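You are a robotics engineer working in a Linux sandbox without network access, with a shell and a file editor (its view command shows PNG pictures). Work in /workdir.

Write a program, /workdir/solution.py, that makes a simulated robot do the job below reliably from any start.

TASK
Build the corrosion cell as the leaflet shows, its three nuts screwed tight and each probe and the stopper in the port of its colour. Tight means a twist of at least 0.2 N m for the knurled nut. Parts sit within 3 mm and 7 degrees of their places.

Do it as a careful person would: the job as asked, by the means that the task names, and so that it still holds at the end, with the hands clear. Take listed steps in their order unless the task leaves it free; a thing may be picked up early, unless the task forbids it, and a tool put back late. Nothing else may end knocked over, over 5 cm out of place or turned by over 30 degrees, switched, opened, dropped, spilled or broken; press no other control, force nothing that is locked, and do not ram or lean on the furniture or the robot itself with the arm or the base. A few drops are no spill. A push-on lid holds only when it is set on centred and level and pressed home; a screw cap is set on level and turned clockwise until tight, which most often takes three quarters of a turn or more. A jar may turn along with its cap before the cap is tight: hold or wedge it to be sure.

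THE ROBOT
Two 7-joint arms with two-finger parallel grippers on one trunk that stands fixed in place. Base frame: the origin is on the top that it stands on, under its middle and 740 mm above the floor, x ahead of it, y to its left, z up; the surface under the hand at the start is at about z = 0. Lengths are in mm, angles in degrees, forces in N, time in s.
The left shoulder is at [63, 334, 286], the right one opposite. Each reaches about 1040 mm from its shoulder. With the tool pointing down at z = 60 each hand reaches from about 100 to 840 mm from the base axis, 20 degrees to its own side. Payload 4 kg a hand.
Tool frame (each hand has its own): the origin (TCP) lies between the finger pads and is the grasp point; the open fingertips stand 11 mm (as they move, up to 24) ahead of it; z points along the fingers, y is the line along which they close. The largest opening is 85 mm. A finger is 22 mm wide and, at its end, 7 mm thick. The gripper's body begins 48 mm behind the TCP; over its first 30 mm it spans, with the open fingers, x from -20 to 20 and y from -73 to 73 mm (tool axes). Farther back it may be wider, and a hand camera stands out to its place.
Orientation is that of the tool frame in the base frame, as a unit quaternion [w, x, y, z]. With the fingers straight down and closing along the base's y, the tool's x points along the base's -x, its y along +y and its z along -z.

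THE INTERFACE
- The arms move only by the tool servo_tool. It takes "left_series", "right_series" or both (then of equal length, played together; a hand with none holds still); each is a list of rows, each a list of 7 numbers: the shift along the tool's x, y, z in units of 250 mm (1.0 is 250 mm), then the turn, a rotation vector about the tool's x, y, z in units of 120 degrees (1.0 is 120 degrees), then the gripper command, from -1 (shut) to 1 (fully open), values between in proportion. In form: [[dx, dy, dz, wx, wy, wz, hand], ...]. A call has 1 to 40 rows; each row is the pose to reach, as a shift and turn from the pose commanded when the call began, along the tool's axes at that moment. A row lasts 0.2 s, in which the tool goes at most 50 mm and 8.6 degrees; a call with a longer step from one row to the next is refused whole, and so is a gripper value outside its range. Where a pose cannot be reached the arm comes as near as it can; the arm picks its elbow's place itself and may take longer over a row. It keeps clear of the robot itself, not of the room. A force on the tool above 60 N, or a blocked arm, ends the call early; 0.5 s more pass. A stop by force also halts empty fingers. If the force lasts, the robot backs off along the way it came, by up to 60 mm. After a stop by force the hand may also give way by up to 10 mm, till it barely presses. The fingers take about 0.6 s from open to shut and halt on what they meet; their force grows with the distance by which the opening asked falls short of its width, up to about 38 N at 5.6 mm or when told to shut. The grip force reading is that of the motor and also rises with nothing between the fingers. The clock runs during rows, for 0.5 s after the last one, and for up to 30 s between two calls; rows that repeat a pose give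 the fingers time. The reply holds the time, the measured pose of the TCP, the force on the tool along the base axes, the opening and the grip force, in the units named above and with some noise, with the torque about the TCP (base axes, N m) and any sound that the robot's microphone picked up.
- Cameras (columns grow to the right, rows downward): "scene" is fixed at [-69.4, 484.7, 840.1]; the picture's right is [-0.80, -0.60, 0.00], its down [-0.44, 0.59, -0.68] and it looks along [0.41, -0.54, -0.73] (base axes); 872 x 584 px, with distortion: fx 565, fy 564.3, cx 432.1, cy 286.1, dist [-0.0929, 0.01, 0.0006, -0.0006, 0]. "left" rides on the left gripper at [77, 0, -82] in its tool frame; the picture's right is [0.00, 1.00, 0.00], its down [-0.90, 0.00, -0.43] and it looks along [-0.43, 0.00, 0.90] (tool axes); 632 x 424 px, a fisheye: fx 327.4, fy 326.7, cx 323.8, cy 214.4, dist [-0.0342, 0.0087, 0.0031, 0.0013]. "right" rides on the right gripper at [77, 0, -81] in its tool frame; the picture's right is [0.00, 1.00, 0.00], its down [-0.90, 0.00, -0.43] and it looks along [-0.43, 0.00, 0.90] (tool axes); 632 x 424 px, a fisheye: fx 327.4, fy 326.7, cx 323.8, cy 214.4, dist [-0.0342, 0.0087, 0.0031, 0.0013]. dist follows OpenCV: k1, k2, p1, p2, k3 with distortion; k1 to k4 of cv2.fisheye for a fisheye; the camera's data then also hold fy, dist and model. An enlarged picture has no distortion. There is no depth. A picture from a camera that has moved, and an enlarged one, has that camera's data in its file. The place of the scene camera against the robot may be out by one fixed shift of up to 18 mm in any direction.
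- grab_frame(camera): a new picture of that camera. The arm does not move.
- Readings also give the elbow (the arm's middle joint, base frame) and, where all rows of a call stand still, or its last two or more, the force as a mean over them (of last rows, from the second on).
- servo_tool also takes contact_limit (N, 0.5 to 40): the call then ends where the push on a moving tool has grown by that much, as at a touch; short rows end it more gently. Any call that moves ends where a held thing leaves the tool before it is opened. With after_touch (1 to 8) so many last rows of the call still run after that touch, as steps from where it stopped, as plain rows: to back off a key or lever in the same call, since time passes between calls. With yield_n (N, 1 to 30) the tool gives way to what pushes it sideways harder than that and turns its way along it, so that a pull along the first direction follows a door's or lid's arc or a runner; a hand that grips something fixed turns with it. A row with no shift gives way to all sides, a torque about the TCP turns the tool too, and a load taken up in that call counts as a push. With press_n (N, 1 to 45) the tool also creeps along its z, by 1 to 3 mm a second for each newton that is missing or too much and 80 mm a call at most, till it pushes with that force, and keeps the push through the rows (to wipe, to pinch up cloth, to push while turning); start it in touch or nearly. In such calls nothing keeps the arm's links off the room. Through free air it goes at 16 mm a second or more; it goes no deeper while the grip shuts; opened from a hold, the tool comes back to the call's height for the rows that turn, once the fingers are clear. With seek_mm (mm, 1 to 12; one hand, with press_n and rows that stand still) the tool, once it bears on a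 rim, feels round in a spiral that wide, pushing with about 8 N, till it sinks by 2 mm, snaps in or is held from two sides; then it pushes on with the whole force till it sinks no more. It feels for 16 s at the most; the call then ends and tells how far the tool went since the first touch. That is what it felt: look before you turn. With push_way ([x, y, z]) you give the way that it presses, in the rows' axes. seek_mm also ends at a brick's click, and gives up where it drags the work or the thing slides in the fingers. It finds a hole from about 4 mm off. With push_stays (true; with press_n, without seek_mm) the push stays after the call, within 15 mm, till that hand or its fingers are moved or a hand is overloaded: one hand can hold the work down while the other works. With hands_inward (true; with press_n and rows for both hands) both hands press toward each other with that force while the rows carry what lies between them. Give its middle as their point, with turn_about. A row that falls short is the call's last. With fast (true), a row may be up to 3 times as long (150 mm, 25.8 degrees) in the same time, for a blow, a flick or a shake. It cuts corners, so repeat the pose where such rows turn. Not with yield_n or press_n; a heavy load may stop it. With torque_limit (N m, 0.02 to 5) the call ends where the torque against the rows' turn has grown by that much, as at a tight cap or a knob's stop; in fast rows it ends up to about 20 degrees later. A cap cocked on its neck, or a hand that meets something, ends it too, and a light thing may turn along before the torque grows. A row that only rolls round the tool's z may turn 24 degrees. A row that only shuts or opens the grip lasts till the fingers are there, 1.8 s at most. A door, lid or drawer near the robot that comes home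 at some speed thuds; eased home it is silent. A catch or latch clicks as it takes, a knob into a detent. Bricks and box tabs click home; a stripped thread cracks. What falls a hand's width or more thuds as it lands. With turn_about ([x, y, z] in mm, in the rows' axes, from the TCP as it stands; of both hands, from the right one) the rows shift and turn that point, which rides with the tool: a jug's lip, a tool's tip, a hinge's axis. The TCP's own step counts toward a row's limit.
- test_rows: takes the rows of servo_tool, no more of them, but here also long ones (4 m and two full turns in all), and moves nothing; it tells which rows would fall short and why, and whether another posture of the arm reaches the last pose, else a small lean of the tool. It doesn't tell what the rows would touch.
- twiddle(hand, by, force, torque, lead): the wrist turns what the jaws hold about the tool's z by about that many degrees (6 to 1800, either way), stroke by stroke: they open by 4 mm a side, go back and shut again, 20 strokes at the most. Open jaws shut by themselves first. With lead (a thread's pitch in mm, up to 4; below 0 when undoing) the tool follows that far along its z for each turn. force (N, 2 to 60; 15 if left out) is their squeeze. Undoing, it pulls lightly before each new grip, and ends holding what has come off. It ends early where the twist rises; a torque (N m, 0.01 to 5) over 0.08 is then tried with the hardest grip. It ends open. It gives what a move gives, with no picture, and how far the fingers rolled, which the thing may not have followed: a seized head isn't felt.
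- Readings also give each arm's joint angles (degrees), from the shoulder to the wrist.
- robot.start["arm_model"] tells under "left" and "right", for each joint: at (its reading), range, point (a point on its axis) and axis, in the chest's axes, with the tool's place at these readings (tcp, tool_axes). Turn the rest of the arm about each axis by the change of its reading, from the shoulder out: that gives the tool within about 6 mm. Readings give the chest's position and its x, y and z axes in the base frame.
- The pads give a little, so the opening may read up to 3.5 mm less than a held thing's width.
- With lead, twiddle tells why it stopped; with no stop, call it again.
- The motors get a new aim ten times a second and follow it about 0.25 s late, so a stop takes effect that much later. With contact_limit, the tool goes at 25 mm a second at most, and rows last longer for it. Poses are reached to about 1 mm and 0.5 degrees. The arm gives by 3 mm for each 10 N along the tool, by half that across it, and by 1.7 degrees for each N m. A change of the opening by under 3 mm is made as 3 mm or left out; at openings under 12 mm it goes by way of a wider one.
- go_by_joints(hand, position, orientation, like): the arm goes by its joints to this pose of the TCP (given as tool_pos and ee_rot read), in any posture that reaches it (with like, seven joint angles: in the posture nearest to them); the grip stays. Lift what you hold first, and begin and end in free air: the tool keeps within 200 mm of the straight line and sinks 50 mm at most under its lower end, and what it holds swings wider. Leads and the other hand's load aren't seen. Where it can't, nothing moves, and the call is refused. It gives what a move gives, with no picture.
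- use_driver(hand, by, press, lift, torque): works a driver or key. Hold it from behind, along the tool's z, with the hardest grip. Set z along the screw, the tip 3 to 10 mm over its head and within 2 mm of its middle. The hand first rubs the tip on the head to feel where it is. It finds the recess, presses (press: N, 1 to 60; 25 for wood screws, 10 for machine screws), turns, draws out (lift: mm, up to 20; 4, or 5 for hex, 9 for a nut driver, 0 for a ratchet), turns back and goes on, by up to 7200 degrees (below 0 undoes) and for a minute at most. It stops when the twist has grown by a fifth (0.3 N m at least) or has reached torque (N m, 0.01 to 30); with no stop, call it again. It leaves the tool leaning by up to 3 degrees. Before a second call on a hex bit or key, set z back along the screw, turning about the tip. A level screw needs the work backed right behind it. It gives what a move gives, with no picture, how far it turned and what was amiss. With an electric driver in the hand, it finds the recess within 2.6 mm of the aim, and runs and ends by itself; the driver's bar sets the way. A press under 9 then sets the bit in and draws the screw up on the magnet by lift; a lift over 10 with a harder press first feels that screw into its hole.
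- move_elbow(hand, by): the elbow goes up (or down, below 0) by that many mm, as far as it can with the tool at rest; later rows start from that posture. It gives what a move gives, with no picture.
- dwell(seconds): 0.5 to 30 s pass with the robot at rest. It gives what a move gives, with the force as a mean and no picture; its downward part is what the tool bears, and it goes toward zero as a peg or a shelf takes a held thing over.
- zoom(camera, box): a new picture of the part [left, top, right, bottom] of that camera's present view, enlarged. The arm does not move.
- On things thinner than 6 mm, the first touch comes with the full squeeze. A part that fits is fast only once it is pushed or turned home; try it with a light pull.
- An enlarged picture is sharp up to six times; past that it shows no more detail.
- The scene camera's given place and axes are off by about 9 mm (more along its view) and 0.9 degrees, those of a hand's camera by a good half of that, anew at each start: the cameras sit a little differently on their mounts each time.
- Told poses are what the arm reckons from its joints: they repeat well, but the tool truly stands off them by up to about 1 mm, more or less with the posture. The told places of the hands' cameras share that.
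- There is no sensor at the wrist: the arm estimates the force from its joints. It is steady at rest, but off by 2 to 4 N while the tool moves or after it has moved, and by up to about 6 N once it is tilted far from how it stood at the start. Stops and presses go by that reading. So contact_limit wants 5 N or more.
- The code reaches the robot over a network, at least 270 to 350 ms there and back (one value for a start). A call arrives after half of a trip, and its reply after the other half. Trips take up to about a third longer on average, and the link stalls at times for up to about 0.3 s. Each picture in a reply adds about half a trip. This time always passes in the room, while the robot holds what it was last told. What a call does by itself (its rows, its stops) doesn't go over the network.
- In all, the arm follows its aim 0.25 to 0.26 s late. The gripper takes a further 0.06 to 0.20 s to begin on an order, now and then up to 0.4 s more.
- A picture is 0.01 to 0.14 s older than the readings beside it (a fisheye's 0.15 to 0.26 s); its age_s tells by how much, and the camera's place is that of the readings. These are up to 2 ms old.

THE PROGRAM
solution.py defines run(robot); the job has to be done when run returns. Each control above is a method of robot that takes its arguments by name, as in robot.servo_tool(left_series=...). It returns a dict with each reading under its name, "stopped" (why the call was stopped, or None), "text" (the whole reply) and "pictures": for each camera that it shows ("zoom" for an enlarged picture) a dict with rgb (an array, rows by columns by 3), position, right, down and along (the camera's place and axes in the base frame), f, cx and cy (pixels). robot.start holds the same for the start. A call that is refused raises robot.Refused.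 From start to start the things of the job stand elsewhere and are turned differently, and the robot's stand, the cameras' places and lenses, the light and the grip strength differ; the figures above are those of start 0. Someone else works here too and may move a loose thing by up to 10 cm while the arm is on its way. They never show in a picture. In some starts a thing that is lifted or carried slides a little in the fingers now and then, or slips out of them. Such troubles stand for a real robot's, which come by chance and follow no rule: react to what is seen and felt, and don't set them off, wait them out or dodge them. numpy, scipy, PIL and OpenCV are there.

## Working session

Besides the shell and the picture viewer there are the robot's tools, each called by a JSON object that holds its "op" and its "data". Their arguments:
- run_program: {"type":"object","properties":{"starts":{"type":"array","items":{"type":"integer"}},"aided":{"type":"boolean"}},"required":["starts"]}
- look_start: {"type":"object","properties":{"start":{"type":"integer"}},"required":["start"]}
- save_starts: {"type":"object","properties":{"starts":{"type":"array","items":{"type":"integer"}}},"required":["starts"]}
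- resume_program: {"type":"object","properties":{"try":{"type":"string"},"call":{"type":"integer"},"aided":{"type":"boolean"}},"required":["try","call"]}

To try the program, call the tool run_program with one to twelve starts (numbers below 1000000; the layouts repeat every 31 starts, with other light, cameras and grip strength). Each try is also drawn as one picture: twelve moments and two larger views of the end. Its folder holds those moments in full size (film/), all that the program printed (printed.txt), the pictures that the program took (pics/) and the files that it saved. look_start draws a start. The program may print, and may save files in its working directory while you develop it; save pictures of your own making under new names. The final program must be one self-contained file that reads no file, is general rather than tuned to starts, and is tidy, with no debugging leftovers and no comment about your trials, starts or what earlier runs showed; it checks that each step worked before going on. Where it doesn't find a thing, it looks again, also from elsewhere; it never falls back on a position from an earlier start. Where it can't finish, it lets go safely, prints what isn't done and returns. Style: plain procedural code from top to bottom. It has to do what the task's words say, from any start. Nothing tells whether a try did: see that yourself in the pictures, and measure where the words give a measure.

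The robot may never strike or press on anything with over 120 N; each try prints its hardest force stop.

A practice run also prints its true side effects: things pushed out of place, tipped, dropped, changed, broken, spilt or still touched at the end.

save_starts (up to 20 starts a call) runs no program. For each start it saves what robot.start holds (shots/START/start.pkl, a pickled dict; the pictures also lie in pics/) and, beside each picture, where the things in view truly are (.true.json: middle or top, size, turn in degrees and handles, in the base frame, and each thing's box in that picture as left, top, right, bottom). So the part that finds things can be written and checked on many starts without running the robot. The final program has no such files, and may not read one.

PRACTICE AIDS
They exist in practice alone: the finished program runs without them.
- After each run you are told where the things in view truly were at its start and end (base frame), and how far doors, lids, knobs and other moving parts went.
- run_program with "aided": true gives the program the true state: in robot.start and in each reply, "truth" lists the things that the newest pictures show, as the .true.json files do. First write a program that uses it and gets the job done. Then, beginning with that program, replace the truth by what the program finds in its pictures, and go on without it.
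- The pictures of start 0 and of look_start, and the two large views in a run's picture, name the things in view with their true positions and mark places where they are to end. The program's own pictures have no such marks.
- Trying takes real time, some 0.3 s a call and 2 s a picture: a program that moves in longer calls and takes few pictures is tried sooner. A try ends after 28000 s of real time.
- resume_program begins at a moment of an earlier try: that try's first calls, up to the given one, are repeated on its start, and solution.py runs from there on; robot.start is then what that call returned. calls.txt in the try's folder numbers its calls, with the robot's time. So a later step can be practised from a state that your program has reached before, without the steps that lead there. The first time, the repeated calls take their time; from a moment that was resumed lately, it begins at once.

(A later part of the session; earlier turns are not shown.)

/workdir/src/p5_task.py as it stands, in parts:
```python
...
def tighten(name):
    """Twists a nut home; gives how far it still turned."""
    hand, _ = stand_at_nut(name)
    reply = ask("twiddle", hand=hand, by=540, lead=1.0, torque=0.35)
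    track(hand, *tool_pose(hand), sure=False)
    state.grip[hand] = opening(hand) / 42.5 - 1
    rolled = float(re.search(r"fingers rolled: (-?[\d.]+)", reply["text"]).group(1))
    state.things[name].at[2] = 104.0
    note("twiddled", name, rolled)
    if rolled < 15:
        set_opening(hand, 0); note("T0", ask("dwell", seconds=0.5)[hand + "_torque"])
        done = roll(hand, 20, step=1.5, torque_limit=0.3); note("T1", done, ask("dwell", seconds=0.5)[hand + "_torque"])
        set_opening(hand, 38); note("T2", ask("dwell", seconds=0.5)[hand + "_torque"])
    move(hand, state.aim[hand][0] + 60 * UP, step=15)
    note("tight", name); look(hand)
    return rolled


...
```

{"op": "run_program", "data": {"starts": [1,2,3,6,7,10,11,12,14,18], "aided": true}}

```text
start 1: the program ran to its end; ended at 2290 s after 901 calls; force stops 0; side effects: none; picture: runs/011_start1/film.png
truly, at the start (base frame, mm): cell base middle [324.0, 163.0, 61.0], turned -23.0 degrees; polished sample disc middle [254.0, 546.0, 7.0], turned -86.0 degrees; masking cap middle [108.0, 520.0, 6.0], turned 48.0 degrees; cell tube middle [224.0, 366.0, 40.0], turned -55.0 degrees; cell lid middle [454.0, 487.0, 15.0], turned -54.0 degrees; graphite electrode middle [311.0, -36.0, 84.0], turned -149.0 degrees; graphite electrode middle [318.0, -148.0, 84.0], turned -149.0 degrees; gas tube middle [293.0, -105.0, 82.0], turned -149.0 degrees; temperature probe middle [363.0, -121.0, 88.0], turned -149.0 degrees; port stopper middle [267.0, -63.0, 105.0], turned -149.0 degrees; reference electrode middle [337.0, -78.0, 72.0], turned -149.0 degrees; knurled nut middle [168.0, 222.0, 8.0], turned 26.0 degrees; knurled nut middle [466.0, 66.0, 8.0], turned -97.0 degrees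; knurled nut middle [115.0, 2.0, 8.0], turned 29.0 degrees; electrode holder middle [315.0, -92.0, 50.0], turned -59.0 degrees; leaflet middle [604.0, 85.0, 133.0], turned -90.0 degrees
truly, at the end (base frame, mm): cell base middle [324.0, 163.0, 61.0], turned -23.0 degrees; masking cap middle [325.0, 162.0, 25.0], turned -13.0 degrees; cell tube middle [324.0, 163.0, 54.0], turned 39.0 degrees; cell lid middle [328.0, 171.0, 109.0], turned -23.0 degrees; graphite electrode middle [360.0, 160.0, 87.0], turned -42.0 degrees; graphite electrode middle [297.0, 187.0, 87.0], turned -77.0 degrees; gas tube middle [339.0, 196.0, 86.0], turned -120.0 degrees; temperature probe middle [294.0, 144.0, 91.0], turned -99.0 degrees; port stopper middle [332.0, 129.0, 109.0], turned -138.0 degrees; reference electrode middle [324.0, 163.0, 95.0], turned -167.0 degrees; knurled nut middle [255.0, 166.0, 112.0], turned 137.0 degrees; knurled nut middle [351.0, 226.0, 112.0], turned -127.0 degrees; knurled nut middle [375.0, 116.0, 112.0], turned 1.0 degrees; steel coupon middle [309.0, -565.0, 116.0], turned -89.0 degrees; steel coupon middle [370.0, -564.0, 116.0], turned -91.0 degrees; steel coupon middle [249.0, -564.0, 116.0], turned -89.0 degrees

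start 2: the program ran to its end; ended at 2380 s after 941 calls; force stops 0; side effects: none; picture: runs/011_start2/film.png
truly, at the start (base frame, mm): cell base middle [203.0, 45.0, 61.0], turned -90.0 degrees; polished sample disc middle [201.0, 376.0, 7.0], turned 137.0 degrees; masking cap middle [291.0, 333.0, 6.0], turned -64.0 degrees; cell tube middle [171.0, 219.0, 40.0], turned -18.0 degrees; cell lid middle [486.0, 277.0, 15.0], turned 114.0 degrees; graphite electrode middle [340.0, -142.0, 84.0], turned 152.0 degrees; graphite electrode middle [248.0, -206.0, 84.0], turned 152.0 degrees; gas tube middle [271.0, -162.0, 82.0], turned 152.0 degrees; temperature probe middle [294.0, -230.0, 88.0], turned 152.0 degrees; port stopper middle [294.0, -118.0, 105.0], turned 152.0 degrees; reference electrode middle [317.0, -186.0, 72.0], turned 152.0 degrees; knurled nut middle [367.0, 14.0, 8.0], turned 41.0 degrees; knurled nut middle [453.0, -151.0, 8.0], turned 129.0 degrees; knurled nut middle [166.0, -73.0, 8.0], turned -97.0 degrees; electrode holder middle [294.0, -174.0, 50.0], turned -118.0 degrees; leaflet middle [604.0, -65.0, 133.0], turned -90.0 degrees
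truly, at the end (base frame, mm): cell base middle [203.0, 45.0, 61.0], turned -90.0 degrees; masking cap middle [203.0, 44.0, 25.0], turned -144.0 degrees; cell tube middle [203.0, 44.0, 54.0], turned -47.0 degrees; cell lid middle [211.0, 44.0, 109.0], turned -90.0 degrees; graphite electrode middle [214.0, 10.0, 87.0], turned 93.0 degrees; graphite electrode middle [214.0, 78.0, 87.0], turned 133.0 degrees; gas tube middle [239.0, 44.0, 86.0], turned -137.0 degrees; temperature probe middle [173.0, 65.0, 91.0], turned 174.0 degrees; port stopper middle [174.0, 23.0, 109.0], turned 142.0 degrees; reference electrode middle [202.0, 44.0, 95.0], turned -157.0 degrees; knurled nut middle [272.0, 45.0, 112.0], turned -9.0 degrees; knurled nut middle [180.0, 110.0, 112.0], turned 152.0 degrees; knurled nut middle [179.0, -20.0, 112.0], turned -34.0 degrees; steel coupon middle [309.0, -715.0, 116.0], turned -89.0 degrees; steel coupon middle [370.0, -714.0, 116.0], turned -91.0 degrees; steel coupon middle [249.0, -714.0, 116.0], turned -89.0 degrees

start 3: the program ran to its end; ended at 2182 s after 913 calls; force stops 0; side effects: none; picture: runs/011_start3/film.png
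truly, at the start (base frame, mm): cell base middle [295.0, -236.0, 61.0], turned -72.0 degrees; polished sample disc middle [261.0, 158.0, 7.0], turned 77.0 degrees; masking cap middle [358.0, 117.0, 6.0], turned 12.0 degrees; cell tube middle [152.0, -1.0, 40.0], turned -7.0 degrees; cell lid middle [536.0, 61.0, 15.0], turned -54.0 degrees; graphite electrode middle [303.0, -404.0, 84.0], turned -170.0 degrees; graphite electrode middle [270.0, -512.0, 84.0], turned -170.0 degrees; gas tube middle [261.0, -463.0, 82.0], turned -170.0 degrees; temperature probe middle [321.0, -503.0, 88.0], turned -170.0 degrees; port stopper middle [252.0, -413.0, 105.0], turned -170.0 degrees; reference electrode middle [312.0, -453.0, 72.0], turned -170.0 degrees; knurled nut middle [98.0, -463.0, 8.0], turned 102.0 degrees; knurled nut middle [440.0, -338.0, 8.0], turned 79.0 degrees; knurled nut middle [93.0, -220.0, 8.0], turned -69.0 degrees; electrode holder middle [286.0, -458.0, 50.0], turned -80.0 degrees; leaflet middle [601.0, -324.0, 133.0], turned -90.0 degrees
truly, at the end (base frame, mm): cell base middle [295.0, -236.0, 61.0], turned -72.0 degrees; masking cap middle [296.0, -236.0, 25.0], turned 12.0 degrees; cell tube middle [295.0, -236.0, 54.0], turned -8.0 degrees; cell lid middle [304.0, -233.0, 109.0], turned -72.0 degrees; graphite electrode middle [317.0, -265.0, 87.0], turned 110.0 degrees; graphite electrode middle [296.0, -200.0, 87.0], turned -61.0 degrees; gas tube middle [330.0, -225.0, 86.0], turned -117.0 degrees; temperature probe middle [262.0, -225.0, 91.0], turned -179.0 degrees; port stopper middle [275.0, -265.0, 109.0], turned 151.0 degrees; reference electrode middle [296.0, -236.0, 95.0], turned -111.0 degrees; knurled nut middle [293.0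, -305.0, 112.0], turned -93.0 degrees; knurled nut middle [360.0, -214.0, 112.0], turned 77.0 degrees; knurled nut middle [252.0, -182.0, 112.0], turned 178.0 degrees; electrode holder middle [286.0, -458.0, 50.0], turned -80.0 degrees

start 6: the program ran to its end; ended at 268 s after 129 calls; force stops 0; side effects: none; picture: runs/011_start6/film.png
truly, at the start (base frame, mm): cell base middle [249.0, 68.0, 61.0], turned 154.0 degrees; polished sample disc middle [451.0, 182.0, 7.0], turned 43.0 degrees; masking cap middle [56.0, 430.0, 6.0], turned 38.0 degrees; cell tube middle [291.0, 423.0, 40.0], turned -87.0 degrees; cell lid middle [490.0, 373.0, 15.0], turned 108.0 degrees; graphite electrode middle [348.0, -130.0, 84.0], turned 161.0 degrees; graphite electrode middle [266.0, -208.0, 84.0], turned 161.0 degrees; gas tube middle [283.0, -161.0, 82.0], turned 161.0 degrees; temperature probe middle [315.0, -225.0, 88.0], turned 161.0 degrees; port stopper middle [299.0, -113.0, 105.0], turned 161.0 degrees; reference electrode middle [332.0, -178.0, 72.0], turned 161.0 degrees; knurled nut middle [467.0, -127.0, 8.0], turned -136.0 degrees; knurled nut middle [422.0, 64.0, 8.0], turned -132.0 degrees; knurled nut middle [181.0, -164.0, 8.0], turned 111.0 degrees; electrode holder middle [307.0, -169.0, 50.0], turned -109.0 degrees; leaflet middle [604.0, -15.0, 133.0], turned -90.0 degrees
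truly, at the end (base frame, mm): 
Not done: the left arm finds no way with the cap

start 7: the program ran to its end; ended at 2242 s after 930 calls; force stops 0; side effects: none; picture: runs/011_start7/film.png
truly, at the start (base frame, mm): cell base middle [341.0, 172.0, 61.0], turned 155.0 degrees; polished sample disc middle [126.0, 410.0, 7.0], turned -115.0 degrees; masking cap middle [291.0, 446.0, 6.0], turned 26.0 degrees; cell tube middle [59.0, 137.0, 40.0], turned 75.0 degrees; cell lid middle [522.0, 450.0, 15.0], turned 53.0 degrees; graphite electrode middle [316.0, -64.0, 84.0], turned -166.0 degrees; graphite electrode middle [289.0, -174.0, 84.0], turned -166.0 degrees; gas tube middle [277.0, -125.0, 82.0], turned -166.0 degrees; temperature probe middle [340.0, -162.0, 88.0], turned -166.0 degrees; port stopper middle [266.0, -77.0, 105.0], turned -166.0 degrees; reference electrode middle [328.0, -113.0, 72.0], turned -166.0 degrees; knurled nut middle [438.0, -37.0, 8.0], turned 63.0 degrees; knurled nut middle [174.0, -9.0, 8.0], turned -77.0 degrees; knurled nut middle [129.0, -129.0, 8.0], turned -100.0 degrees; electrode holder middle [303.0, -119.0, 50.0], turned -76.0 degrees; leaflet middle [588.0, -28.0, 133.0], turned -84.0 degrees
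truly, at the end (base frame, mm): cell base middle [341.0, 172.0, 61.0], turned 155.0 degrees; masking cap middle [341.0, 172.0, 25.0], turned -83.0 degrees; cell tube middle [341.0, 173.0, 54.0], turned 65.0 degrees; cell lid middle [337.0, 165.0, 109.0], turned 155.0 degrees; graphite electrode middle [305.0, 177.0, 87.0], turned 168.0 degrees; graphite electrode middle [367.0, 148.0, 87.0], turned -166.0 degrees; gas tube middle [326.0, 140.0, 86.0], turned -147.0 degrees; temperature probe middle [372.0, 190.0, 91.0], turned -106.0 degrees; port stopper middle [334.0, 208.0, 109.0], turned -157.0 degrees; reference electrode middle [341.0, 173.0, 95.0], turned -166.0 degrees; knurled nut middle [409.0, 166.0, 112.0], turned 56.0 degrees; knurled nut middle [292.0, 221.0, 112.0], turned -138.0 degrees; knurled nut middle [311.0, 110.0, 112.0], turned -111.0 degrees; steel coupon middle [309.0, -665.0, 116.0], turned -89.0 degrees; steel coupon middle [370.0, -664.0, 116.0], turned -91.0 degrees; steel coupon middle [249.0, -664.0, 116.0], turned -89.0 degrees

start 10: the program ran to its end; ended at 2133 s after 936 calls; force stops 0; side effects: none; picture: runs/011_start10/film.png
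truly, at the start (base frame, mm): cell base middle [279.0, -41.0, 61.0], turned 176.0 degrees; polished sample disc middle [42.0, 202.0, 7.0], turned -112.0 degrees; masking cap middle [282.0, 282.0, 6.0], turned -135.0 degrees; cell tube middle [228.0, 165.0, 40.0], turned 12.0 degrees; cell lid middle [429.0, 210.0, 15.0], turned -90.0 degrees; graphite electrode middle [250.0, -224.0, 84.0], turned -161.0 degrees; graphite electrode middle [234.0, -336.0, 84.0], turned -161.0 degrees; gas tube middle [217.0, -288.0, 82.0], turned -161.0 degrees; temperature probe middle [283.0, -319.0, 88.0], turned -161.0 degrees; port stopper middle [201.0, -241.0, 105.0], turned -161.0 degrees; reference electrode middle [266.0, -271.0, 72.0], turned -161.0 degrees; knurled nut middle [126.0, -87.0, 8.0], turned -40.0 degrees; knurled nut middle [442.0, -72.0, 8.0], turned -98.0 degrees; knurled nut middle [453.0, -212.0, 8.0], turned -118.0 degrees; leaflet middle [604.0, -115.0, 133.0], turned -90.0 degrees; electrode holder middle [242.0, -280.0, 50.0], turned -71.0 degrees
truly, at the end (base frame, mm): cell base middle [278.0, -41.0, 61.0], turned 176.0 degrees; masking cap middle [280.0, -41.0, 25.0], turned 145.0 degrees; cell tube middle [279.0, -41.0, 54.0], turned -8.0 degrees; cell lid middle [278.0, -49.0, 109.0], turned 176.0 degrees; graphite electrode middle [244.0, -50.0, 87.0], turned -20.0 degrees; graphite electrode middle [312.0, -55.0, 87.0], turned -140.0 degrees; gas tube middle [276.0, -77.0, 86.0], turned 136.0 degrees; temperature probe middle [302.0, -13.0, 91.0], turned -131.0 degrees; port stopper middle [259.0, -10.0, 109.0], turned -142.0 degrees; reference electrode middle [279.0, -41.0, 95.0], turned 169.0 degrees; knurled nut middle [215.0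, -13.0, 112.0], turned -104.0 degrees; knurled nut middle [274.0, -110.0, 112.0], turned -129.0 degrees; knurled nut middle [345.0, -22.0, 112.0], turned -10.0 degrees; steel coupon middle [309.0, -765.0, 116.0], turned -89.0 degrees; steel coupon middle [370.0, -764.0, 116.0], turned -91.0 degrees; steel coupon middle [249.0, -764.0, 116.0], turned -89.0 degrees

start 11: the program ran to its end; ended at 2349 s after 999 calls; force stops 0; side effects: none; picture: runs/011_start11/film.png
truly, at the start (base frame, mm): cell base middle [235.0, 211.0, 61.0], turned -66.0 degrees; polished sample disc middle [276.0, 564.0, 7.0], turned -126.0 degrees; masking cap middle [320.0, 381.0, 6.0], turned -164.0 degrees; cell tube middle [137.0, 534.0, 40.0], turned -91.0 degrees; cell lid middle [487.0, 392.0, 15.0], turned -76.0 degrees; graphite electrode middle [318.0, 22.0, 84.0], turned 158.0 degrees; graphite electrode middle [232.0, -51.0, 84.0], turned 158.0 degrees; gas tube middle [251.0, -5.0, 82.0], turned 158.0 degrees; temperature probe middle [281.0, -70.0, 88.0], turned 158.0 degrees; port stopper middle [270.0, 42.0, 105.0], turned 158.0 degrees; reference electrode middle [299.0, -24.0, 72.0], turned 158.0 degrees; knurled nut middle [371.0, -158.0, 8.0], turned -123.0 degrees; knurled nut middle [205.0, -171.0, 8.0], turned -27.0 degrees; knurled nut middle [99.0, -127.0, 8.0], turned -120.0 degrees; electrode holder middle [275.0, -14.0, 50.0], turned -112.0 degrees; leaflet middle [596.0, -20.0, 133.0], turned -86.0 degrees
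truly, at the end (base frame, mm): cell base middle [235.0, 211.0, 61.0], turned -66.0 degrees; cell tube middle [235.0, 211.0, 54.0], turned 159.0 degrees; cell lid middle [243.0, 215.0, 109.0], turned -66.0 degrees; graphite electrode middle [260.0, 185.0, 87.0], turned -81.0 degrees; graphite electrode middle [232.0, 247.0, 87.0], turned -121.0 degrees; gas tube middle [268.0, 226.0, 86.0], turned 149.0 degrees; temperature probe middle [200.0, 219.0, 91.0], turned 45.0 degrees; port stopper middle [217.0, 180.0, 109.0], turned 158.0 degrees; reference electrode middle [235.0, 211.0, 95.0], turned -161.0 degrees; knurled nut middle [298.0, 239.0, 112.0], turned -111.0 degrees; knurled nut middle [187.0, 261.0, 112.0], turned -66.0 degrees; knurled nut middle [240.0, 142.0, 112.0], turned -135.0 degrees; steel coupon middle [309.0, -615.0, 116.0], turned -89.0 degrees; steel coupon middle [370.0, -614.0, 116.0], turned -91.0 degrees; steel coupon middle [249.0, -614.0, 116.0], turned -89.0 degrees; steel coupon middle [309.0, -699.0, 116.0], turned -90.0 degrees

start 12: the program ran to its end; ended at 1748 s after 724 calls; force stops 0; side effects: none; picture: runs/011_start12/film.png
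truly, at the start (base frame, mm): cell base middle [306.0, -40.0, 61.0], turned -88.0 degrees; polished sample disc middle [112.0, 190.0, 7.0], turned -14.0 degrees; masking cap middle [326.0, 364.0, 6.0], turned -119.0 degrees; cell tube middle [300.0, 150.0, 40.0], turned 99.0 degrees; cell lid middle [500.0, 252.0, 15.0], turned 3.0 degrees; graphite electrode middle [302.0, -225.0, 84.0], turned -176.0 degrees; graphite electrode middle [257.0, -329.0, 84.0], turned -176.0 degrees; gas tube middle [253.0, -279.0, 82.0], turned -176.0 degrees; temperature probe middle [309.0, -325.0, 88.0], turned -176.0 degrees; port stopper middle [250.0, -229.0, 105.0], turned -176.0 degrees; reference electrode middle [305.0, -275.0, 72.0], turned -176.0 degrees; knurled nut middle [80.0, -11.0, 8.0], turned 157.0 degrees; knurled nut middle [175.0, -49.0, 8.0], turned 15.0 degrees; knurled nut middle [386.0, -259.0, 8.0], turned -59.0 degrees; leaflet middle [594.0, -69.0, 133.0], turned -88.0 degrees; electrode holder middle [279.0, -277.0, 50.0], turned -86.0 degrees
truly, at the end (base frame, mm): cell base middle [306.0, -40.0, 61.0], turned -88.0 degrees; masking cap middle [307.0, -41.0, 25.0], turned -179.0 degrees; cell tube middle [306.0, -40.0, 54.0], turned 69.0 degrees; cell lid middle [314.0, -40.0, 109.0], turned -88.0 degrees; graphite electrode middle [318.0, -74.0, 87.0], turned 114.0 degrees; graphite electrode middle [316.0, -6.0, 87.0], turned -76.0 degrees; gas tube middle [342.0, -39.0, 86.0], turned -106.0 degrees; temperature probe middle [276.0, -20.0, 92.0], turned -46.0 degrees; port stopper middle [277.0, -62.0, 109.0], turned 113.0 degrees; reference electrode middle [306.0, -40.0, 95.0], turned -176.0 degrees; knurled nut middle [444.0, -103.0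, 14.0], turned 116.0 degrees; knurled nut middle [280.0, 24.0, 112.0], turned 99.0 degrees; knurled nut middle [375.0, -38.0, 112.0], turned -78.0 degrees; steel coupon middle [308.0, -765.0, 116.0], turned -89.0 degrees; steel coupon middle [370.0, -764.0, 116.0], turned -91.0 degrees; steel coupon middle [249.0, -764.0, 116.0], turned -89.0 degrees

start 14: the program ran to its end; ended at 2181 s after 1008 calls; force stops 0; side effects: none; picture: runs/011_start14/film.png
truly, at the start (base frame, mm): cell base middle [277.0, -112.0, 61.0], turned 7.0 degrees; polished sample disc middle [119.0, 202.0, 7.0], turned 41.0 degrees; masking cap middle [199.0, 203.0, 6.0], turned -114.0 degrees; cell tube middle [124.0, 74.0, 40.0], turned 7.0 degrees; cell lid middle [373.0, 123.0, 15.0], turned -104.0 degrees; graphite electrode middle [363.0, -347.0, 84.0], turned 180.0 degrees; graphite electrode middle [311.0, -447.0, 84.0], turned 180.0 degrees; gas tube middle [311.0, -397.0, 82.0], turned 180.0 degrees; temperature probe middle [363.0, -447.0, 88.0], turned 180.0 degrees; port stopper middle [311.0, -347.0, 105.0], turned 180.0 degrees; reference electrode middle [363.0, -397.0, 72.0], turned 180.0 degrees; knurled nut middle [446.0, -398.0, 8.0], turned 94.0 degrees; knurled nut middle [214.0, -360.0, 8.0], turned -14.0 degrees; knurled nut middle [141.0, -214.0, 8.0], turned 68.0 degrees; electrode holder middle [337.0, -397.0, 50.0], turned -90.0 degrees; leaflet middle [612.0, -222.0, 133.0], turned -91.0 degrees
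truly, at the end (base frame, mm): cell base middle [277.0, -111.0, 61.0], turned 7.0 degrees; masking cap middle [277.0, -110.0, 25.0], turned -143.0 degrees; cell tube middle [278.0, -111.0, 54.0], turned -45.0 degrees; cell lid middle [276.0, -102.0, 109.0], turned 7.0 degrees; graphite electrode middle [310.0, -95.0, 87.0], turned -143.0 degrees; graphite electrode middle [241.0, -104.0, 88.0], turned -159.0 degrees; gas tube middle [273.0, -75.0, 86.0], turned -69.0 degrees; temperature probe middle [260.0, -142.0, 92.0], turned -120.0 degrees; port stopper middle [302.0, -137.0, 109.0], turned -160.0 degrees; reference electrode middle [278.0, -111.0, 95.0], turned -114.0 degrees; knurled nut middle [268.0, -43.0, 112.0], turned 110.0 degrees; knurled nut middle [221.0, -106.0, 112.0], turned 48.0 degrees; knurled nut middle [216.0, -143.0, 112.0], turned -11.0 degrees; electrode holder middle [337.0, -397.0, 50.0], turned -90.0 degrees; steel coupon middle [309.0, -865.0, 116.0], turned -89.0 degrees; steel coupon middle [370.0, -864.0, 116.0], turned -91.0 degrees

start 18: the program ran to its end; ended at 2174 s after 930 calls; force stops 0; side effects: none; picture: runs/011_start18/film.png
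truly, at the start (base frame, mm): cell base middle [338.0, -136.0, 61.0], turned 137.0 degrees; polished sample disc middle [115.0, -37.0, 7.0], turned 118.0 degrees; masking cap middle [-55.0, -71.0, 6.0], turned -42.0 degrees; cell tube middle [61.0, -143.0, 40.0], turned 113.0 degrees; cell lid middle [194.0, 108.0, 15.0], turned 79.0 degrees; graphite electrode middle [472.0, -254.0, 84.0], turned -144.0 degrees; graphite electrode middle [488.0, -365.0, 84.0], turned -144.0 degrees; gas tube middle [459.0, -325.0, 82.0], turned -144.0 degrees; temperature probe middle [530.0, -335.0, 88.0], turned -144.0 degrees; port stopper middle [430.0, -284.0, 105.0], turned -144.0 degrees; reference electrode middle [501.0, -295.0, 72.0], turned -144.0 degrees; knurled nut middle [426.0, -451.0, 8.0], turned -132.0 degrees; knurled nut middle [242.0, -264.0, 8.0], turned -40.0 degrees; knurled nut middle [517.0, -203.0, 8.0], turned -51.0 degrees; leaflet middle [586.0, -40.0, 133.0], turned -47.0 degrees; electrode holder middle [480.0, -310.0, 50.0], turned -54.0 degrees
truly, at the end (base frame, mm): cell base middle [338.0, -136.0, 61.0], turned 137.0 degrees; masking cap middle [338.0, -135.0, 25.0], turned -2.0 degrees; cell tube middle [338.0, -135.0, 54.0], turned 123.0 degrees; cell lid middle [333.0, -142.0, 109.0], turned 137.0 degrees; graphite electrode middle [306.0, -120.0, 87.0], turned 135.0 degrees; graphite electrode middle [356.0, -167.0, 87.0], turned -174.0 degrees; gas tube middle [314.0, -162.0, 86.0], turned -94.0 degrees; temperature probe middle [374.0, -129.0, 91.0], turned -154.0 degrees; port stopper middle [343.0, -100.0, 109.0], turned -5.0 degrees; reference electrode middle [339.0, -135.0, 95.0], turned -105.0 degrees; knurled nut middle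 [401.0, -163.0, 112.0], turned -130.0 degrees; knurled nut middle [291.0, -186.0, 112.0], turned -70.0 degrees; knurled nut middle [307.0, -75.0, 112.0], turned -64.0 degrees
```

```bash
cd /workdir
for s in 1 2 3 6 7 10 11 12 14 18; do echo "== $s $(tail -1 runs/011_start$s/log.txt)"; grep -E "MOVED|SHIFT|find_again|sought|skip|REFUSED|test_rows|Traceback|left the|slid|out of reach|blocked" runs/011_start$s/log.txt | cut -c1-260 | head -14; done
```

```text
== 1 ## 2289 3497 end
## 148 144 calskip right 330 90
## 157 151 calskip right 330 -90
## 495 673 sought lid [0.6, 1.8, -0.5] : [300.0, -220.0]
== 2 ## 2379 3586 end
== 3 ## 2182 3326 end
## 84 83 calskip left 330 90
## 92 91 calskip left 330 -90
## 291 282 MOVED tube [152.0, -1.0, 0.0] [127.0, -77.0, 0.0]
## 291 282 find_again tube
## 297 289 SHIFT tube [152.0, -1.0, 0.0] [127.0, -77.0, 0.0]
== 6 ## 268 251 end
   REFUSED go_by_joints left {'position': [486.19125945493283, 117.34109566671543, 330.0]} it found no way there; nothing moved
   127 go_by l [359.7, 520.2, 362.5] F [0.8, 2.9, -0.1] Tz 0.07 w 0.0 23.6 j [-32, 17, 1, 78, 0, 100, 0]  ['heard: thud', 'stopped (left hand): the held thing left the tool; the commanded pose is now the measured one']
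== 7 ## 2242 3377 end
## 146 139 calskip right 330 90
## 155 146 calskip right 330 -90
## 296 291 MOVED cap [291.0, 446.0, 0.0] [249.0, 520.0, 0.0]
## 296 291 find_again cap
## 302 297 SHIFT cap [291.0, 446.0, 0.0] [249.0, 520.0, 0.0]
   203 go_by r [230.9, 140.4, 333.1] F [1.9, -0.2, -1.6] Tz 0.0 w 0.0 17.9 j [69, 27, -1, 67, 1, 87, -20]  ['heard: thud', 'stopped (right hand): the held thing left the tool; the commanded pose is now the measured one']
## 408 449 find_again tube
## 413 455 SHIFT tube [58.7, 136.8, 109.5] [152.0, 219.0, 0.0]
## 446 508 SHIFT tube [340.2, 171.7, 150.0] [341.0, 171.0, 147.0]
   271 go_by l [525.6, 428.6, 334.1] F [-2.0, -0.9, 0.7] Tz 0.03 w 0.0 19.4 j [-13, 22, -1, 73, 0, 84, 68]  ['heard: thud', 'stopped (left hand): the held thing left the tool; the commanded pose is now the measured one']
## 535 659 find_again lid
## 540 666 SHIFT lid [529.4, 444.6, 110.1] [539.1, 441.4, 0.0]
## 612 826 sought lid [0.2, 2.3, 0.0] : [330.0, -190.0]
== 10 ## 2133 3160 end
   122 servo r [370.3, -240.2, 87.6] F [-0.8, -0.9, 0.8] Tz -0.26 w 0.0 21.4 j [15, 24, -1, 127, 1, 30, 3]  ['stopped in row 5 (right hand): the held thing left the tool; the commanded pose is now the measured one']
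## 257 239 find_again disc
   142 servo r [368.9, -239.1, 98.3] F [-1.3, -1.5, 2.1] Tz -0.02 w 0.0 35.6 j [15, 22, -1, 126, 0, 31, 4]  ['stopped in row 6 (right hand): the held thing left the tool; the commanded pose is now the measured one']
## 287 274 find_again disc
## 524 628 SHIFT lid [278.7, -41.1, 170.8] [278.3, -41.5, 161.0]
## 744 1063 MOVED third nut [453.0, -212.0, 0.0] [470.0, -145.0, 0.0]
## 744 1063 find_again third nut
## 750 1070 SHIFT third nut [453.0, -212.0, 0.0] [470.0, -145.0, 0.0]
== 11 ## 2349 3565 end
## 63 54 calskip left 215 -60
## 72 64 calskip left 215 60
## 142 137 calskip right 330 90
## 151 144 calskip right 330 -90
   81 go_by l [412.1, -58.8, 331.1] F [-0.4, 0.2, 1.1] Tz 0.04 w 0.0 22.2 j [47, 30, -2, 62, 2, 88, 1]  ['heard: thud', 'stopped (left hand): the held thing left the tool; the commanded pose is now the measured one']
## 195 185 find_again disc
## 200 190 SHIFT disc [276.6, 563.8, 109.4] [408.0, -64.0, 0.0]
## 832 1212 SHIFT second nut [390.7, -161.4, 109.8] [391.0, -162.0, 107.0]
## 1148 1799 SHIFT third nut [240.1, 142.1, 131.2] [240.0, 143.0, 127.0]
== 12 ## 1748 2716 end
   REFUSED go_by_joints left {'position': [554.3931506566668, 245.46040829027254, 330.0]} it found no way there; nothing moved
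   REFUSED go_by_joints left {'position': [554.3931506566668, 245.46040829027254, 330.0]} it found no way there; nothing moved
## 820 1356 skip the left arm finds no way with the first nut
== 14 ## 2181 3647 end
   REFUSED go_by_joints left {'position': [500.0964078349557, 157.3002042696088, 330.0]} it found no way there; nothing moved
   REFUSED go_by_joints left {'position': [500.0964078349557, 157.3002042696088, 330.0]} it found no way there; nothing moved
## 875 1396 skip the left arm finds no way with the second nut
## 1497 2585 sought first graphite electrode [0.7, -2.0, 10.6] 30.0, -280.0]
## 1505 2600 SHIFT first graphite electrode [310.3, -97.5, 104.0] [310.0, -96.0, 114.0]
## 1556 2686 sought first graphite electrode [0.8, -2.0, 9.8] 30.0, -280.0]
## 1564 2701 SHIFT first graphite electrode [310.3, -97.5, 104.0] [310.0, -96.0, 114.0]
## 1616 2784 sought first graphite electrode [1.0, -1.9, 9.7] 30.0, -280.0]
## 1624 2800 SHIFT first graphite electrode [310.5, -97.6, 104.0] [310.0, -96.0, 114.0]
## 1676 2888 sought first graphite electrode [2.0, -2.9, 9.5] 40.0, -280.0]
## 1684 2901 SHIFT first graphite electrode [310.9, -97.6, 104.0] [310.0, -96.0, 114.0]
## 1732 2975 sought first graphite electrode [-2.8, -0.5, 2.9] 30.0, -280.0]
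## 1740 2988 SHIFT first graphite electrode [307.0, -96.5, 104.0] [310.0, -95.0, 104.0]
## 1800 3077 sought second graphite electrode [3.6, -2.1, 9.9] 20.0, -320.0]
== 18 ## 2174 3316 end
## 84 83 calskip left 330 90
## 93 92 calskip left 330 -90
## 202 199 SHIFT disc [392.4, 241.4, 10.0] [392.0, 242.0, 6.0]
   260 servo r [202.6, 106.6, 111.1] F [-0.6, -2.1, -0.4] Tz -0.15 w 0.0 26.1 j [70, 33, -2, 100, 2, 46, -53]  ['stopped in row 6 (right hand): the held thing left the tool; the commanded pose is now the measured one']
## 484 611 find_again lid
   REFUSED go_by_joints right {'position': [426.0, -451.0, 330.0]} it found no way there; nothing moved
## 2041 3168 SHIFT port stopper [342.7, -99.8, 170.1] [343.0, -100.0, 167.0]
```

```bash
cd /workdir; f=runs/011_start2/log.txt; grep "^##" $f | awk '{print $2,$4,$5,$6,$7,$8,$9,$10}' | grep -E "plan|run |stand|twiddled|T[012]|end|survey left -55" | cut -c1-70 | paste -sd'|' | fold -w 220; grep -A12 "stroke first nut" $f | head -16 | cut -c1-200; for s in 1 3 7 10 11 18; do grep -E "twiddled|## [0-9 ]* T[012]" runs/011_start$s/log.txt | cut -d' ' -f4- | sed 's/ nut//; s/twiddled //; s/\[[^,]*,[^,]*, //; s/\]//' | paste -sd' '; done
```

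```text
18 survey left -55    |160 plan disc {hand=right lean=-15 side=1 take=110.00 leave=50.00|221 plan disc {hand=left lean=0 side=1 take=-30.00 leave=-60.00|283 plan cap {hand=left lean=15 side=1 take=0.00 leave=-50.00|342 p
lan cap {hand=left lean=0 side=1 take=-30.00 leave=-60.00|397 plan tube {hand=right lean=0 side=1 take=70.00 leave=40.00|461 plan lid {hand=left lean=0 side=1 take=80.00 leave=236.00|545 plan first nut {hand=left lean=0 
side=1 take=-50.00|614 stand first nut    |734 run first nut    |735 plan second nut {hand=right lean=0 side=1 take=30.00|797 stand second nut    |915 run second nut    |917 plan third nut {hand=left lean=15 side=1 take=
-90.00|982 plan third nut {hand=right lean=0 side=1 take=50.00|1059 stand third nut    |1172 run third nut    |1191 stand first nut    |1239 twiddled first nut 540.00   |1256 stand second nut    |1280 twiddled second nut
 119.00   |1302 stand third nut    |1326 twiddled third nut 168.00   |1349 stand first nut    |1390 twiddled first nut 223.00   |1402 stand second nut    |1458 twiddled second nut 540.00   |1482 stand third nut    |1553 
twiddled third nut 540.00   |1572 stand first nut    |1645 twiddled first nut 391.00   |1656 stand second nut    |1701 twiddled second nut 236.00   |1722 stand third nut    |1788 twiddled third nut 490.00   |1808 stand f
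irst nut    |1858 twiddled first nut 266.00   |1871 stand second nut    |1909 twiddled second nut 239.00   |1930 stand third nut    |2006 twiddled third nut 423.00   |2009 plan reference electrode {hand=right lean=0 side
=1 take=20.00|2070 plan first graphite electrode {hand=left lean=0 side=1|2135 plan second graphite electrode {hand=left lean=0 side=1|2191 plan port stopper {hand=right lean=0 side=1 take=60.00|2250 plan temperature pro
be {hand=left lean=0 side=1 take=-70.00|2315 plan gas tube {hand=left lean=0 side=1 take=-70.00|2379 end      
## 626 843 stroke first nut 180.36
   332 servo r [272.3, 44.5, 136.7] F [-0.7, 0.9, 0.3] Tz -0.17 w 36.9 0.1 j [102, 42, 67, 106, -44, 63, -49]  
   333 servo r [272.1, 45.6, 136.3] F [2.4, -1.9, -1.4] Tz -0.06 w 36.9 0.1 j [22, 45, -63, 103, 45, 62, 49]  
   334 servo r [271.5, 45.1, 136.2] F [1.0, -4.2, -0.7] Tz -0.1 w 26.5 24.3 j [22, 45, -63, 102, 45, 62, 49]  
   335 servo r [272.3, 44.4, 135.7] F [0.1, -7.3, 0.0] Tz -0.14 w 26.5 23.6 j [104, 45, 72, 106, -48, 66, -45] {'torque_limit': 0.6} 
## 636 866 stroke first nut 180.36
   336 servo r [272.2, 44.5, 135.8] F [1.7, -2.1, -0.3] Tz -0.07 w 36.9 0.1 j [104, 45, 72, 106, -48, 66, -45]  
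   337 servo r [272.2, 45.5, 136.5] F [-1.5, -0.6, -0.9] Tz -0.03 w 36.9 0.0 j [24, 42, -58, 103, 41, 59, 52]  
   338 servo r [271.5, 44.8, 136.3] F [-1.7, -2.0, 0.3] Tz 0.02 w 26.5 24.2 j [24, 42, -58, 103, 41, 59, 53]  
   339 servo r [272.1, 44.6, 135.7] F [2.0, -6.6, -0.6] Tz -0.13 w 26.5 23.7 j [106, 49, 77, 106, -51, 70, -41] {'torque_limit': 0.6} 
## 646 894 stroke first nut 180.83
   340 servo r [272.0, 44.6, 135.7] F [1.1, -0.4, -1.1] Tz -0.14 w 36.9 0.2 j [106, 49, 77, 106, -51, 69, -42]  
   341 servo r [272.8, 45.7, 135.8] F [-0.1, -1.3, -1.2] Tz 0.05 w 36.9 0.1 j [20, 48, -68, 103, 49, 65, 46]  
   342 servo r [271.8, 44.5, 135.7] F [-0.5, -3.6, -0.5] Tz 0.11 w 26.8 23.1 j [20, 48, -68, 103, 49, 65, 46]  
   343 servo r [271.9, 44.5, 135.1] F [1.9, -5.7, -2.2] Tz -0.19 w 26.8 24.2 j [102, 42, 67, 106, -44, 62, -47] {'torque_limit': 0.6} 
## 656 919 stroke first nut 180.58
second 200.00 first 150.00 third 258.00 second 540.00 first 540.00 third 78.00 second 267.00 first 540.00 third 219.00 second 264.00 first 197.00 third 395.00
second 540.00 third 540.00 first 188.00 second 272.00 third 202.00 first 11.00 T0 -0.08 T1 0.92 0.17 T2 -0.13 second 272.00 third 262.00 first 190.00 second 32.00 third 540.00 first 419.00
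third 206.00 first 140.00 second 540.00 third 20.00 first 540.00 second 540.00 third 28.00 first 187.00 second 540.00 third 540.00 first 540.00 second 540.00
second 207.00 third 154.00 first 164.00 second 265.00 third 231.00 first 21.00 second 403.00 third 1.00 T0 0.3 T1 0.26 0.48 T2 0.15 first 38.00 second 22.00 third 1.00 T0 0.18 T1 19.73 0.44 T2 0.24 first 202.00
first 218.00 second 163.00 third 197.00 first 22.00 second 51.00 third 540.00 first 203.00 second 137.00 third 251.00 first 208.00 second 516.00 third 388.00
second 232.00 first 137.00 third 183.00 second 438.00 first 22.00 third 402.00 second 463.00 first 244.00 third 224.00 second 263.00 first 2.00 T0 0.1 T1 19.90 0.17 T2 0.14 third 408.00
```

```bash
cd /workdir; show(){ grep -B$3 -A$4 -m1 -E "$2" runs/011_start$1/log.txt | cut -c1-150 | sed 's/ F \[[^]]*\] Tz [-0-9.]*//'; echo ---; }; show 7 "SHIFT tube \[340" 7 12; show 10 "SHIFT lid" 7 12; show 11 "SHIFT third nut" 7 3; show 18 "SHIFT port stop" 7 10; show 18 "SHIFT disc" 7 10
```

```text
## 437 486 lifted tube
   truth 58 [([153.0, 219.0, 149.0], 95.0, 0, [109.0, 190.0])]
   229 servo r [197.9, 192.4, 330.0] w 5.9 23.0 j [74, 32, -2, 58, 1, 90, -16]  
   230 go_by r [367.5, 126.1, 330.5] w 5.9 23.4 j [56, 34, -1, 55, 0, 91, -26]  
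   231 servo r [366.1, 126.4, 230.8] w 5.9 23.0 j [55, 36, -1, 70, 1, 74, -26]  
## 444 505 deliver tube 22.00
   truth 59 [([341.0, 171.0, 187.0], 65.0, 0, [147.0, 227.0])]
## 446 508 SHIFT tube [340.2, 171.7, 150.0] [341.0, 171.0, 147.0]
   234 servo r [366.5, 127.1, 119.3] w 5.9 23.4 j [55, 42, -1, 80, 1, 58, -27] {'contact_limit': 12} 
## 452 521 deliver tube -3
   truth 60 [([341.0, 172.0, 76.0], 65.0, 0, [35.0, 116.0])]
   237 servo r [366.4, 126.8, 117.7] w 5.9 23.6 j [55, 43, -1, 80, 1, 58, -27]  
   238 servo r [366.4, 127.9, 97.3] w 5.9 23.4 j [55, 44, -1, 81, 1, 55, -27] {'contact_limit': 8} 
## 458 534 set tube -0.40 None
   truth 61 [([341.0, 173.0, 54.0], 65.0, 0, [14.0, 94.0])]
   241 servo r [366.4, 127.9, 97.2] w 17.8 0.0 j [55, 44, -1, 81, 1, 55, -27]  
   242 servo r [366.2, 127.7, 119.8] w 17.8 0.1 j [55, 42, -1, 80, 1, 58, -27]  
   243 servo r [366.4, 127.5, 207.5] w 17.8 0.1 j [55, 37, -2, 72, 1, 70, -27]  
## 466 551 after tube
   truth 62 [([341.0, 173.0, 54.0], 65.0, 0, [14.0, 94.0])]
---
## 513 609 lifted lid
   truth 70 [([429.0, 210.0, 125.0], -90.0, 0, [110.0, 140.0])]
   274 servo l [420.0, 209.4, 330.3] w 28.0 45.4 j [18, 10, 0, 91, 0, 79, -28]  
   275 go_by l [279.3, -40.4, 329.6] w 28.0 44.7 j [59, 17, 0, 83, 0, 81, 24]  
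   276 servo l [278.9, -40.8, 208.4] w 28.0 45.1 j [60, 22, 1, 98, -1, 60, 26]  
## 522 622 deliver lid 37.00
   truth 71 [([278.0, -50.0, 180.0], 178.0, 3, [161.0, 199.0])]
## 524 628 SHIFT lid [278.7, -41.1, 170.8] [278.3, -41.5, 161.0]
   279 servo l [279.3, -40.1, 178.8] w 27.6 44.7 j [60, 24, 0, 101, 0, 55, 27] {'contact_limit': 12} 
## 527 631 deliver lid -3
   truth 72 [([278.0, -49.0, 149.0], 177.0, 4, [129.0, 170.0])]
   282 servo l [280.1, -40.8, 178.9] w 27.6 44.9 j [59, 24, 0, 100, 0, 55, 28]  
   283 servo l [279.3, -40.3, 141.1] w 27.6 45.1 j [59, 28, 0, 104, 0, 48, 28] {'contact_limit': 8} 
## 534 645 set lid -2.80 None
   truth 73 [([278.0, -49.0, 112.0], 176.0, 3, [93.0, 131.0])]
   286 servo l [280.2, -41.3, 141.2] w 40.0 0.0 j [59, 28, 0, 104, 0, 48, 28]  
   287 servo l [280.4, -41.2, 166.2] w 40.0 0.0 j [59, 25, 0, 102, 0, 53, 28]  
   288 servo l [279.9, -40.6, 251.4] w 40.0 0.1 j [58, 20, -1, 93, 0, 67, 28]  
## 540 660 after lid
   truth 74 [([279.0, -49.0, 109.0], 176.0, 0, [94.0, 124.0])]
---
   590 go_by l [239.5, 143.2, 329.7] w 26.9 30.8 j [46, -7, 0, 108, 0, 78, 4]  
   591 servo l [239.3, 143.0, 197.9] w 26.9 30.4 j [45, 2, -1, 127, 0, 51, 4]  
## 1141 1789 deliver third nut 21.00
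   truth 99 [([239.0, 143.0, 179.0], -120.0, 0, [171.0, 187.0])]
   594 servo l [239.9, 142.5, 157.9] w 26.4 30.9 j [45, 7, -1, 132, 0, 42, 4] {'contact_limit': 12} 
## 1146 1796 deliver third nut -3
   truth 100 [([240.0, 143.0, 135.0], -119.0, 0, [127.0, 143.0])]
## 1148 1799 SHIFT third nut [240.1, 142.1, 131.2] [240.0, 143.0, 127.0]
   597 servo l [239.7, 142.7, 160.0] w 26.4 30.9 j [45, 7, -1, 131, 0, 42, 4]  
   598 servo l [239.6, 142.6, 140.7] w 26.4 30.9 j [45, 10, -1, 133, 0, 37, 3] {'contact_limit': 12} 
## 1152 1805 set third nut -0.40 None
---
## 2028 3154 lifted port stopper
   truth 158 [([430.0, -283.0, 215.0], -144.0, 0, [194.0, 236.0])]
   843 servo r [429.3, -283.3, 330.0] w 16.3 33.1 j [9, 9, 2, 93, 0, 79, -46]  
   844 go_by r [343.4, -99.6, 329.6] w 16.3 33.4 j [36, 8, -3, 94, 0, 78, 60]  
   845 servo r [342.5, -99.9, 199.2] w 16.3 32.7 j [37, 15, -2, 111, 0, 54, 61]  
## 2040 3166 deliver port stopper 26.00
   truth 159 [([343.0, -100.0, 172.0], -5.0, 0, [151.0, 193.0])]
## 2041 3168 SHIFT port stopper [342.7, -99.8, 170.1] [343.0, -100.0, 167.0]
   848 servo r [343.2, -99.8, 162.2] w 16.3 33.1 j [37, 19, -2, 114, 1, 47, 60] {'contact_limit': 12} 
## 2044 3170 deliver port stopper -3
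   truth 160 [([343.0, -99.0, 135.0], -5.0, 0, [114.0, 156.0])]
   851 servo r [343.1, -99.8, 160.6] w 16.3 33.0 j [37, 19, -2, 114, 1, 47, 60]  
   852 servo r [343.3, -99.9, 136.5] w 16.3 32.8 j [37, 21, -2, 116, 1, 42, 60] {'contact_limit': 8} 
## 2050 3179 set port stopper 0.00 None
   truth 161 [([343.0, -100.0, 109.0], -5.0, 0, [88.0, 130.0])]
   855 servo r [343.1, -100.1, 136.4] w 29.1 0.0 j [37, 21, -2, 116, 1, 42, 60]  
   856 servo r [342.5, -100.2, 159.0] w 29.1 0.1 j [37, 19, -2, 114, 1, 47, 60]  
   857 servo r [343.3, -99.2, 246.5] w 29.1 0.0 j [36, 12, -3, 105, 1, 63, 60]  
---
   87 go_by l [463.1, 282.7, 330.0] w 38.7 32.9 j [1, 22, 1, 76, -8, 94, -30]  
   88 servo l [426.7, 261.2, 172.5] w 38.7 32.5 j [3, 26, 0, 101, -9, 65, -29]  
## 192 187 deliver disc 10.00
   truth 26 [([423.0, 260.0, 152.0], 137.0, 0, [145.0, 159.0])]
   91 servo l [395.4, 243.2, 37.6] w 38.7 32.2 j [5, 39, -2, 114, -12, 40, -27] {'contact_limit': 12} 
## 201 196 deliver disc -3
   truth 27 [([392.0, 242.0, 13.0], 135.0, 0, [6.0, 20.0])]
## 202 199 SHIFT disc [392.4, 241.4, 10.0] [392.0, 242.0, 6.0]
   94 servo l [395.0, 242.3, 39.4] w 38.7 31.7 j [5, 38, -2, 114, -12, 40, -27]  
   95 servo l [392.9, 240.9, 31.7] w 38.7 31.7 j [5, 39, -2, 114, -12, 39, -27] {'contact_limit': 8} ["stopped in row 5 (l
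## 206 202 set disc -0.10 stopped in row 5 (left hand): the force on the tool changed by as much as was asked; the commanded pose now lies on the row'
   truth 28 [([390.0, 239.0, 7.0], 135.0, 0, [0.0, 14.0])]
   98 servo l [393.2, 240.9, 31.7] w 51.8 0.1 j [5, 39, -2, 114, -12, 39, -27]  
   99 servo l [398.5, 243.8, 55.9] w 51.8 0.0 j [5, 36, -2, 113, -11, 44, -28]  
   100 servo l [417.8, 255.2, 138.2] w 51.8 0.0 j [4, 29, 0, 105, -10, 59, -29]  
## 212 209 after disc
   truth 29 [([390.0, 239.0, 7.0], 135.0, 0, [0.0, 14.0])]
## 214 211 plan disc {hand=left lean=0 side=1 take=20.00 leave=-80.00 goal={at=[338.0, -136.0, 14.0] yaw=137.00 seat=True} cost=7.66}
---
```

```bash
cd /workdir; grep -h "heard" runs/011_start*/log.txt | grep -o "heard: [a-z ]*" | sort | uniq -c; cat > dev/t_nut.py <<'E'
import pickle,sys,re,numpy as np
for d in sys.argv[1:]:
    M=pickle.load(open(d+'/meta.pkl','rb')); L=open(d+'/log.txt').read()
    tw=[l for l in L.split('\n') if ' twidd ' in l]; k=0; last={}; out={}
    g=re.search(r'w 26\.\d (\d+)',L[L.index('stroke'):]).group(1)
    for m in M:
        if m['tag'][0] in('stand','run','tight'):
            n=m['tag'][1]; at=m['things'][n][1]
            t=min([t for t in m['truth'] if 'nut' in t['name']],key=lambda t:np.linalg.norm(np.array(t['centre'])-at))
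            if m['tag'][0]=='run': out[n]=f"run z{t['foot_top_z'][0]:.0f} d{(last[n]-t['yaw']-180+180)%360-180:+.0f}:"
            if m['tag'][0]=='tight':
                r=re.search(r'rolled: (-?\d+)',tw[k]).group(1); st='T' if 'rose to the torque' in tw[k] else 'S' if 'stopped' in tw[k] else '-'; k+=1
                out[n]+=f" {r}{st}/{(last[n]-t['yaw']+20)%360-20:.0f}"
            last[n]=t['yaw']
    print(d[-7:],'grip',g,' | '.join(out.values()))
E
python3 dev/t_nut.py runs/011_start{1,2,3,7,10,11,12,14,18}; grep -h " twidd " runs/011_start*/log.txt | grep -o "strokes: [0-9]*'.*" | sed 's/strokes: [0-9]*//' | sort | uniq -c
```

```text
      5 heard: thud
_start1 grip 29 run z104 d-4: 200S/223 540-/1 267T/0 264S/1 | run z105 d-7: 150S/192 540-/10 540-/3 197T/1 | run z104 d-1: 258T/193 78T/1 219T/2 395T/2
_start2 grip 24 run z104 d+4: 540-/226 223T/-1 391T/0 266T/0 | run z104 d+5: 119S/171 540-/18 236T/1 239S/1 | run z104 d+6: 168T/180 540-/7 490-/2 423T/2
_start3 grip 26 run z104 d-5: 540-/237 272T/0 272S/0 32T/0 | run z105 d-6: 540-/194 202T/4 262T/1 540-/3 | run z104 d-2: 188T/191 11T/2 190T/-3 419-/6
_start7 grip 23 run z104 d+3: 206S/221 20T/0 28T/0 540-/0 | run z104 d-1: 140S/181 540-/14 187T/1 540-/2 | run z105 d-7: 540-/201 540-/3 540-/2 540-/2
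start10 grip 44 run z104 d+3: 207T/225 265T/1 403T/1 22T/0 | run z104 d-3: 154T/193 231T/12 1T/0 1T/1 | run z105 d-7: 164T/200 21T/8 38T/0 202T/3
start11 grip 30 run z104 d+0: 218T/227 22T/0 203T/1 208T/0 | run z104 d-2: 163T/190 51T/8 137T/2 516-/14 | run z105 d-6: 197T/202 540-/4 251T/2 388T/-4
start12 grip 37 run z104 d-3: 223T/231 540-/1 540-/1 252T/0 | run z104 d+3: 408T/188 290T/3 229T/-1 411T/3
start14 grip 22 run z104 d-6: 360S/231 540-/1 220S/0 540-/0 | run z104 d-3: 217S/187 540-/3 401T/1 453-/2
start18 grip 32 run z104 d-6: 232T/232 438T/1 463-/1 263T/1 | run z104 d-3: 137S/183 22T/13 244T/6 2T/0 | run z104 d+4: 183T/189 402T/5 224T/2 408T/-6
      1 ', 'stopped: it turns too hard, or the strokes slip, at about 0.25 N m']
      1 ', 'stopped: it turns too hard, or the strokes slip, at about 0.28 N m']
      1 ', 'stopped: it turns too hard, or the strokes slip, at about 0.29 N m']
      5 ', 'stopped: it turns too hard, or the strokes slip, at about 0.30 N m']
      2 ', 'stopped: it turns too hard, or the strokes slip, at about 0.31 N m']
      2 ', 'stopped: it turns too hard, or the strokes slip, at about 0.33 N m']
     61 ', 'stopped: the twist at the wrist rose to the torque asked for']
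     27 ']
```

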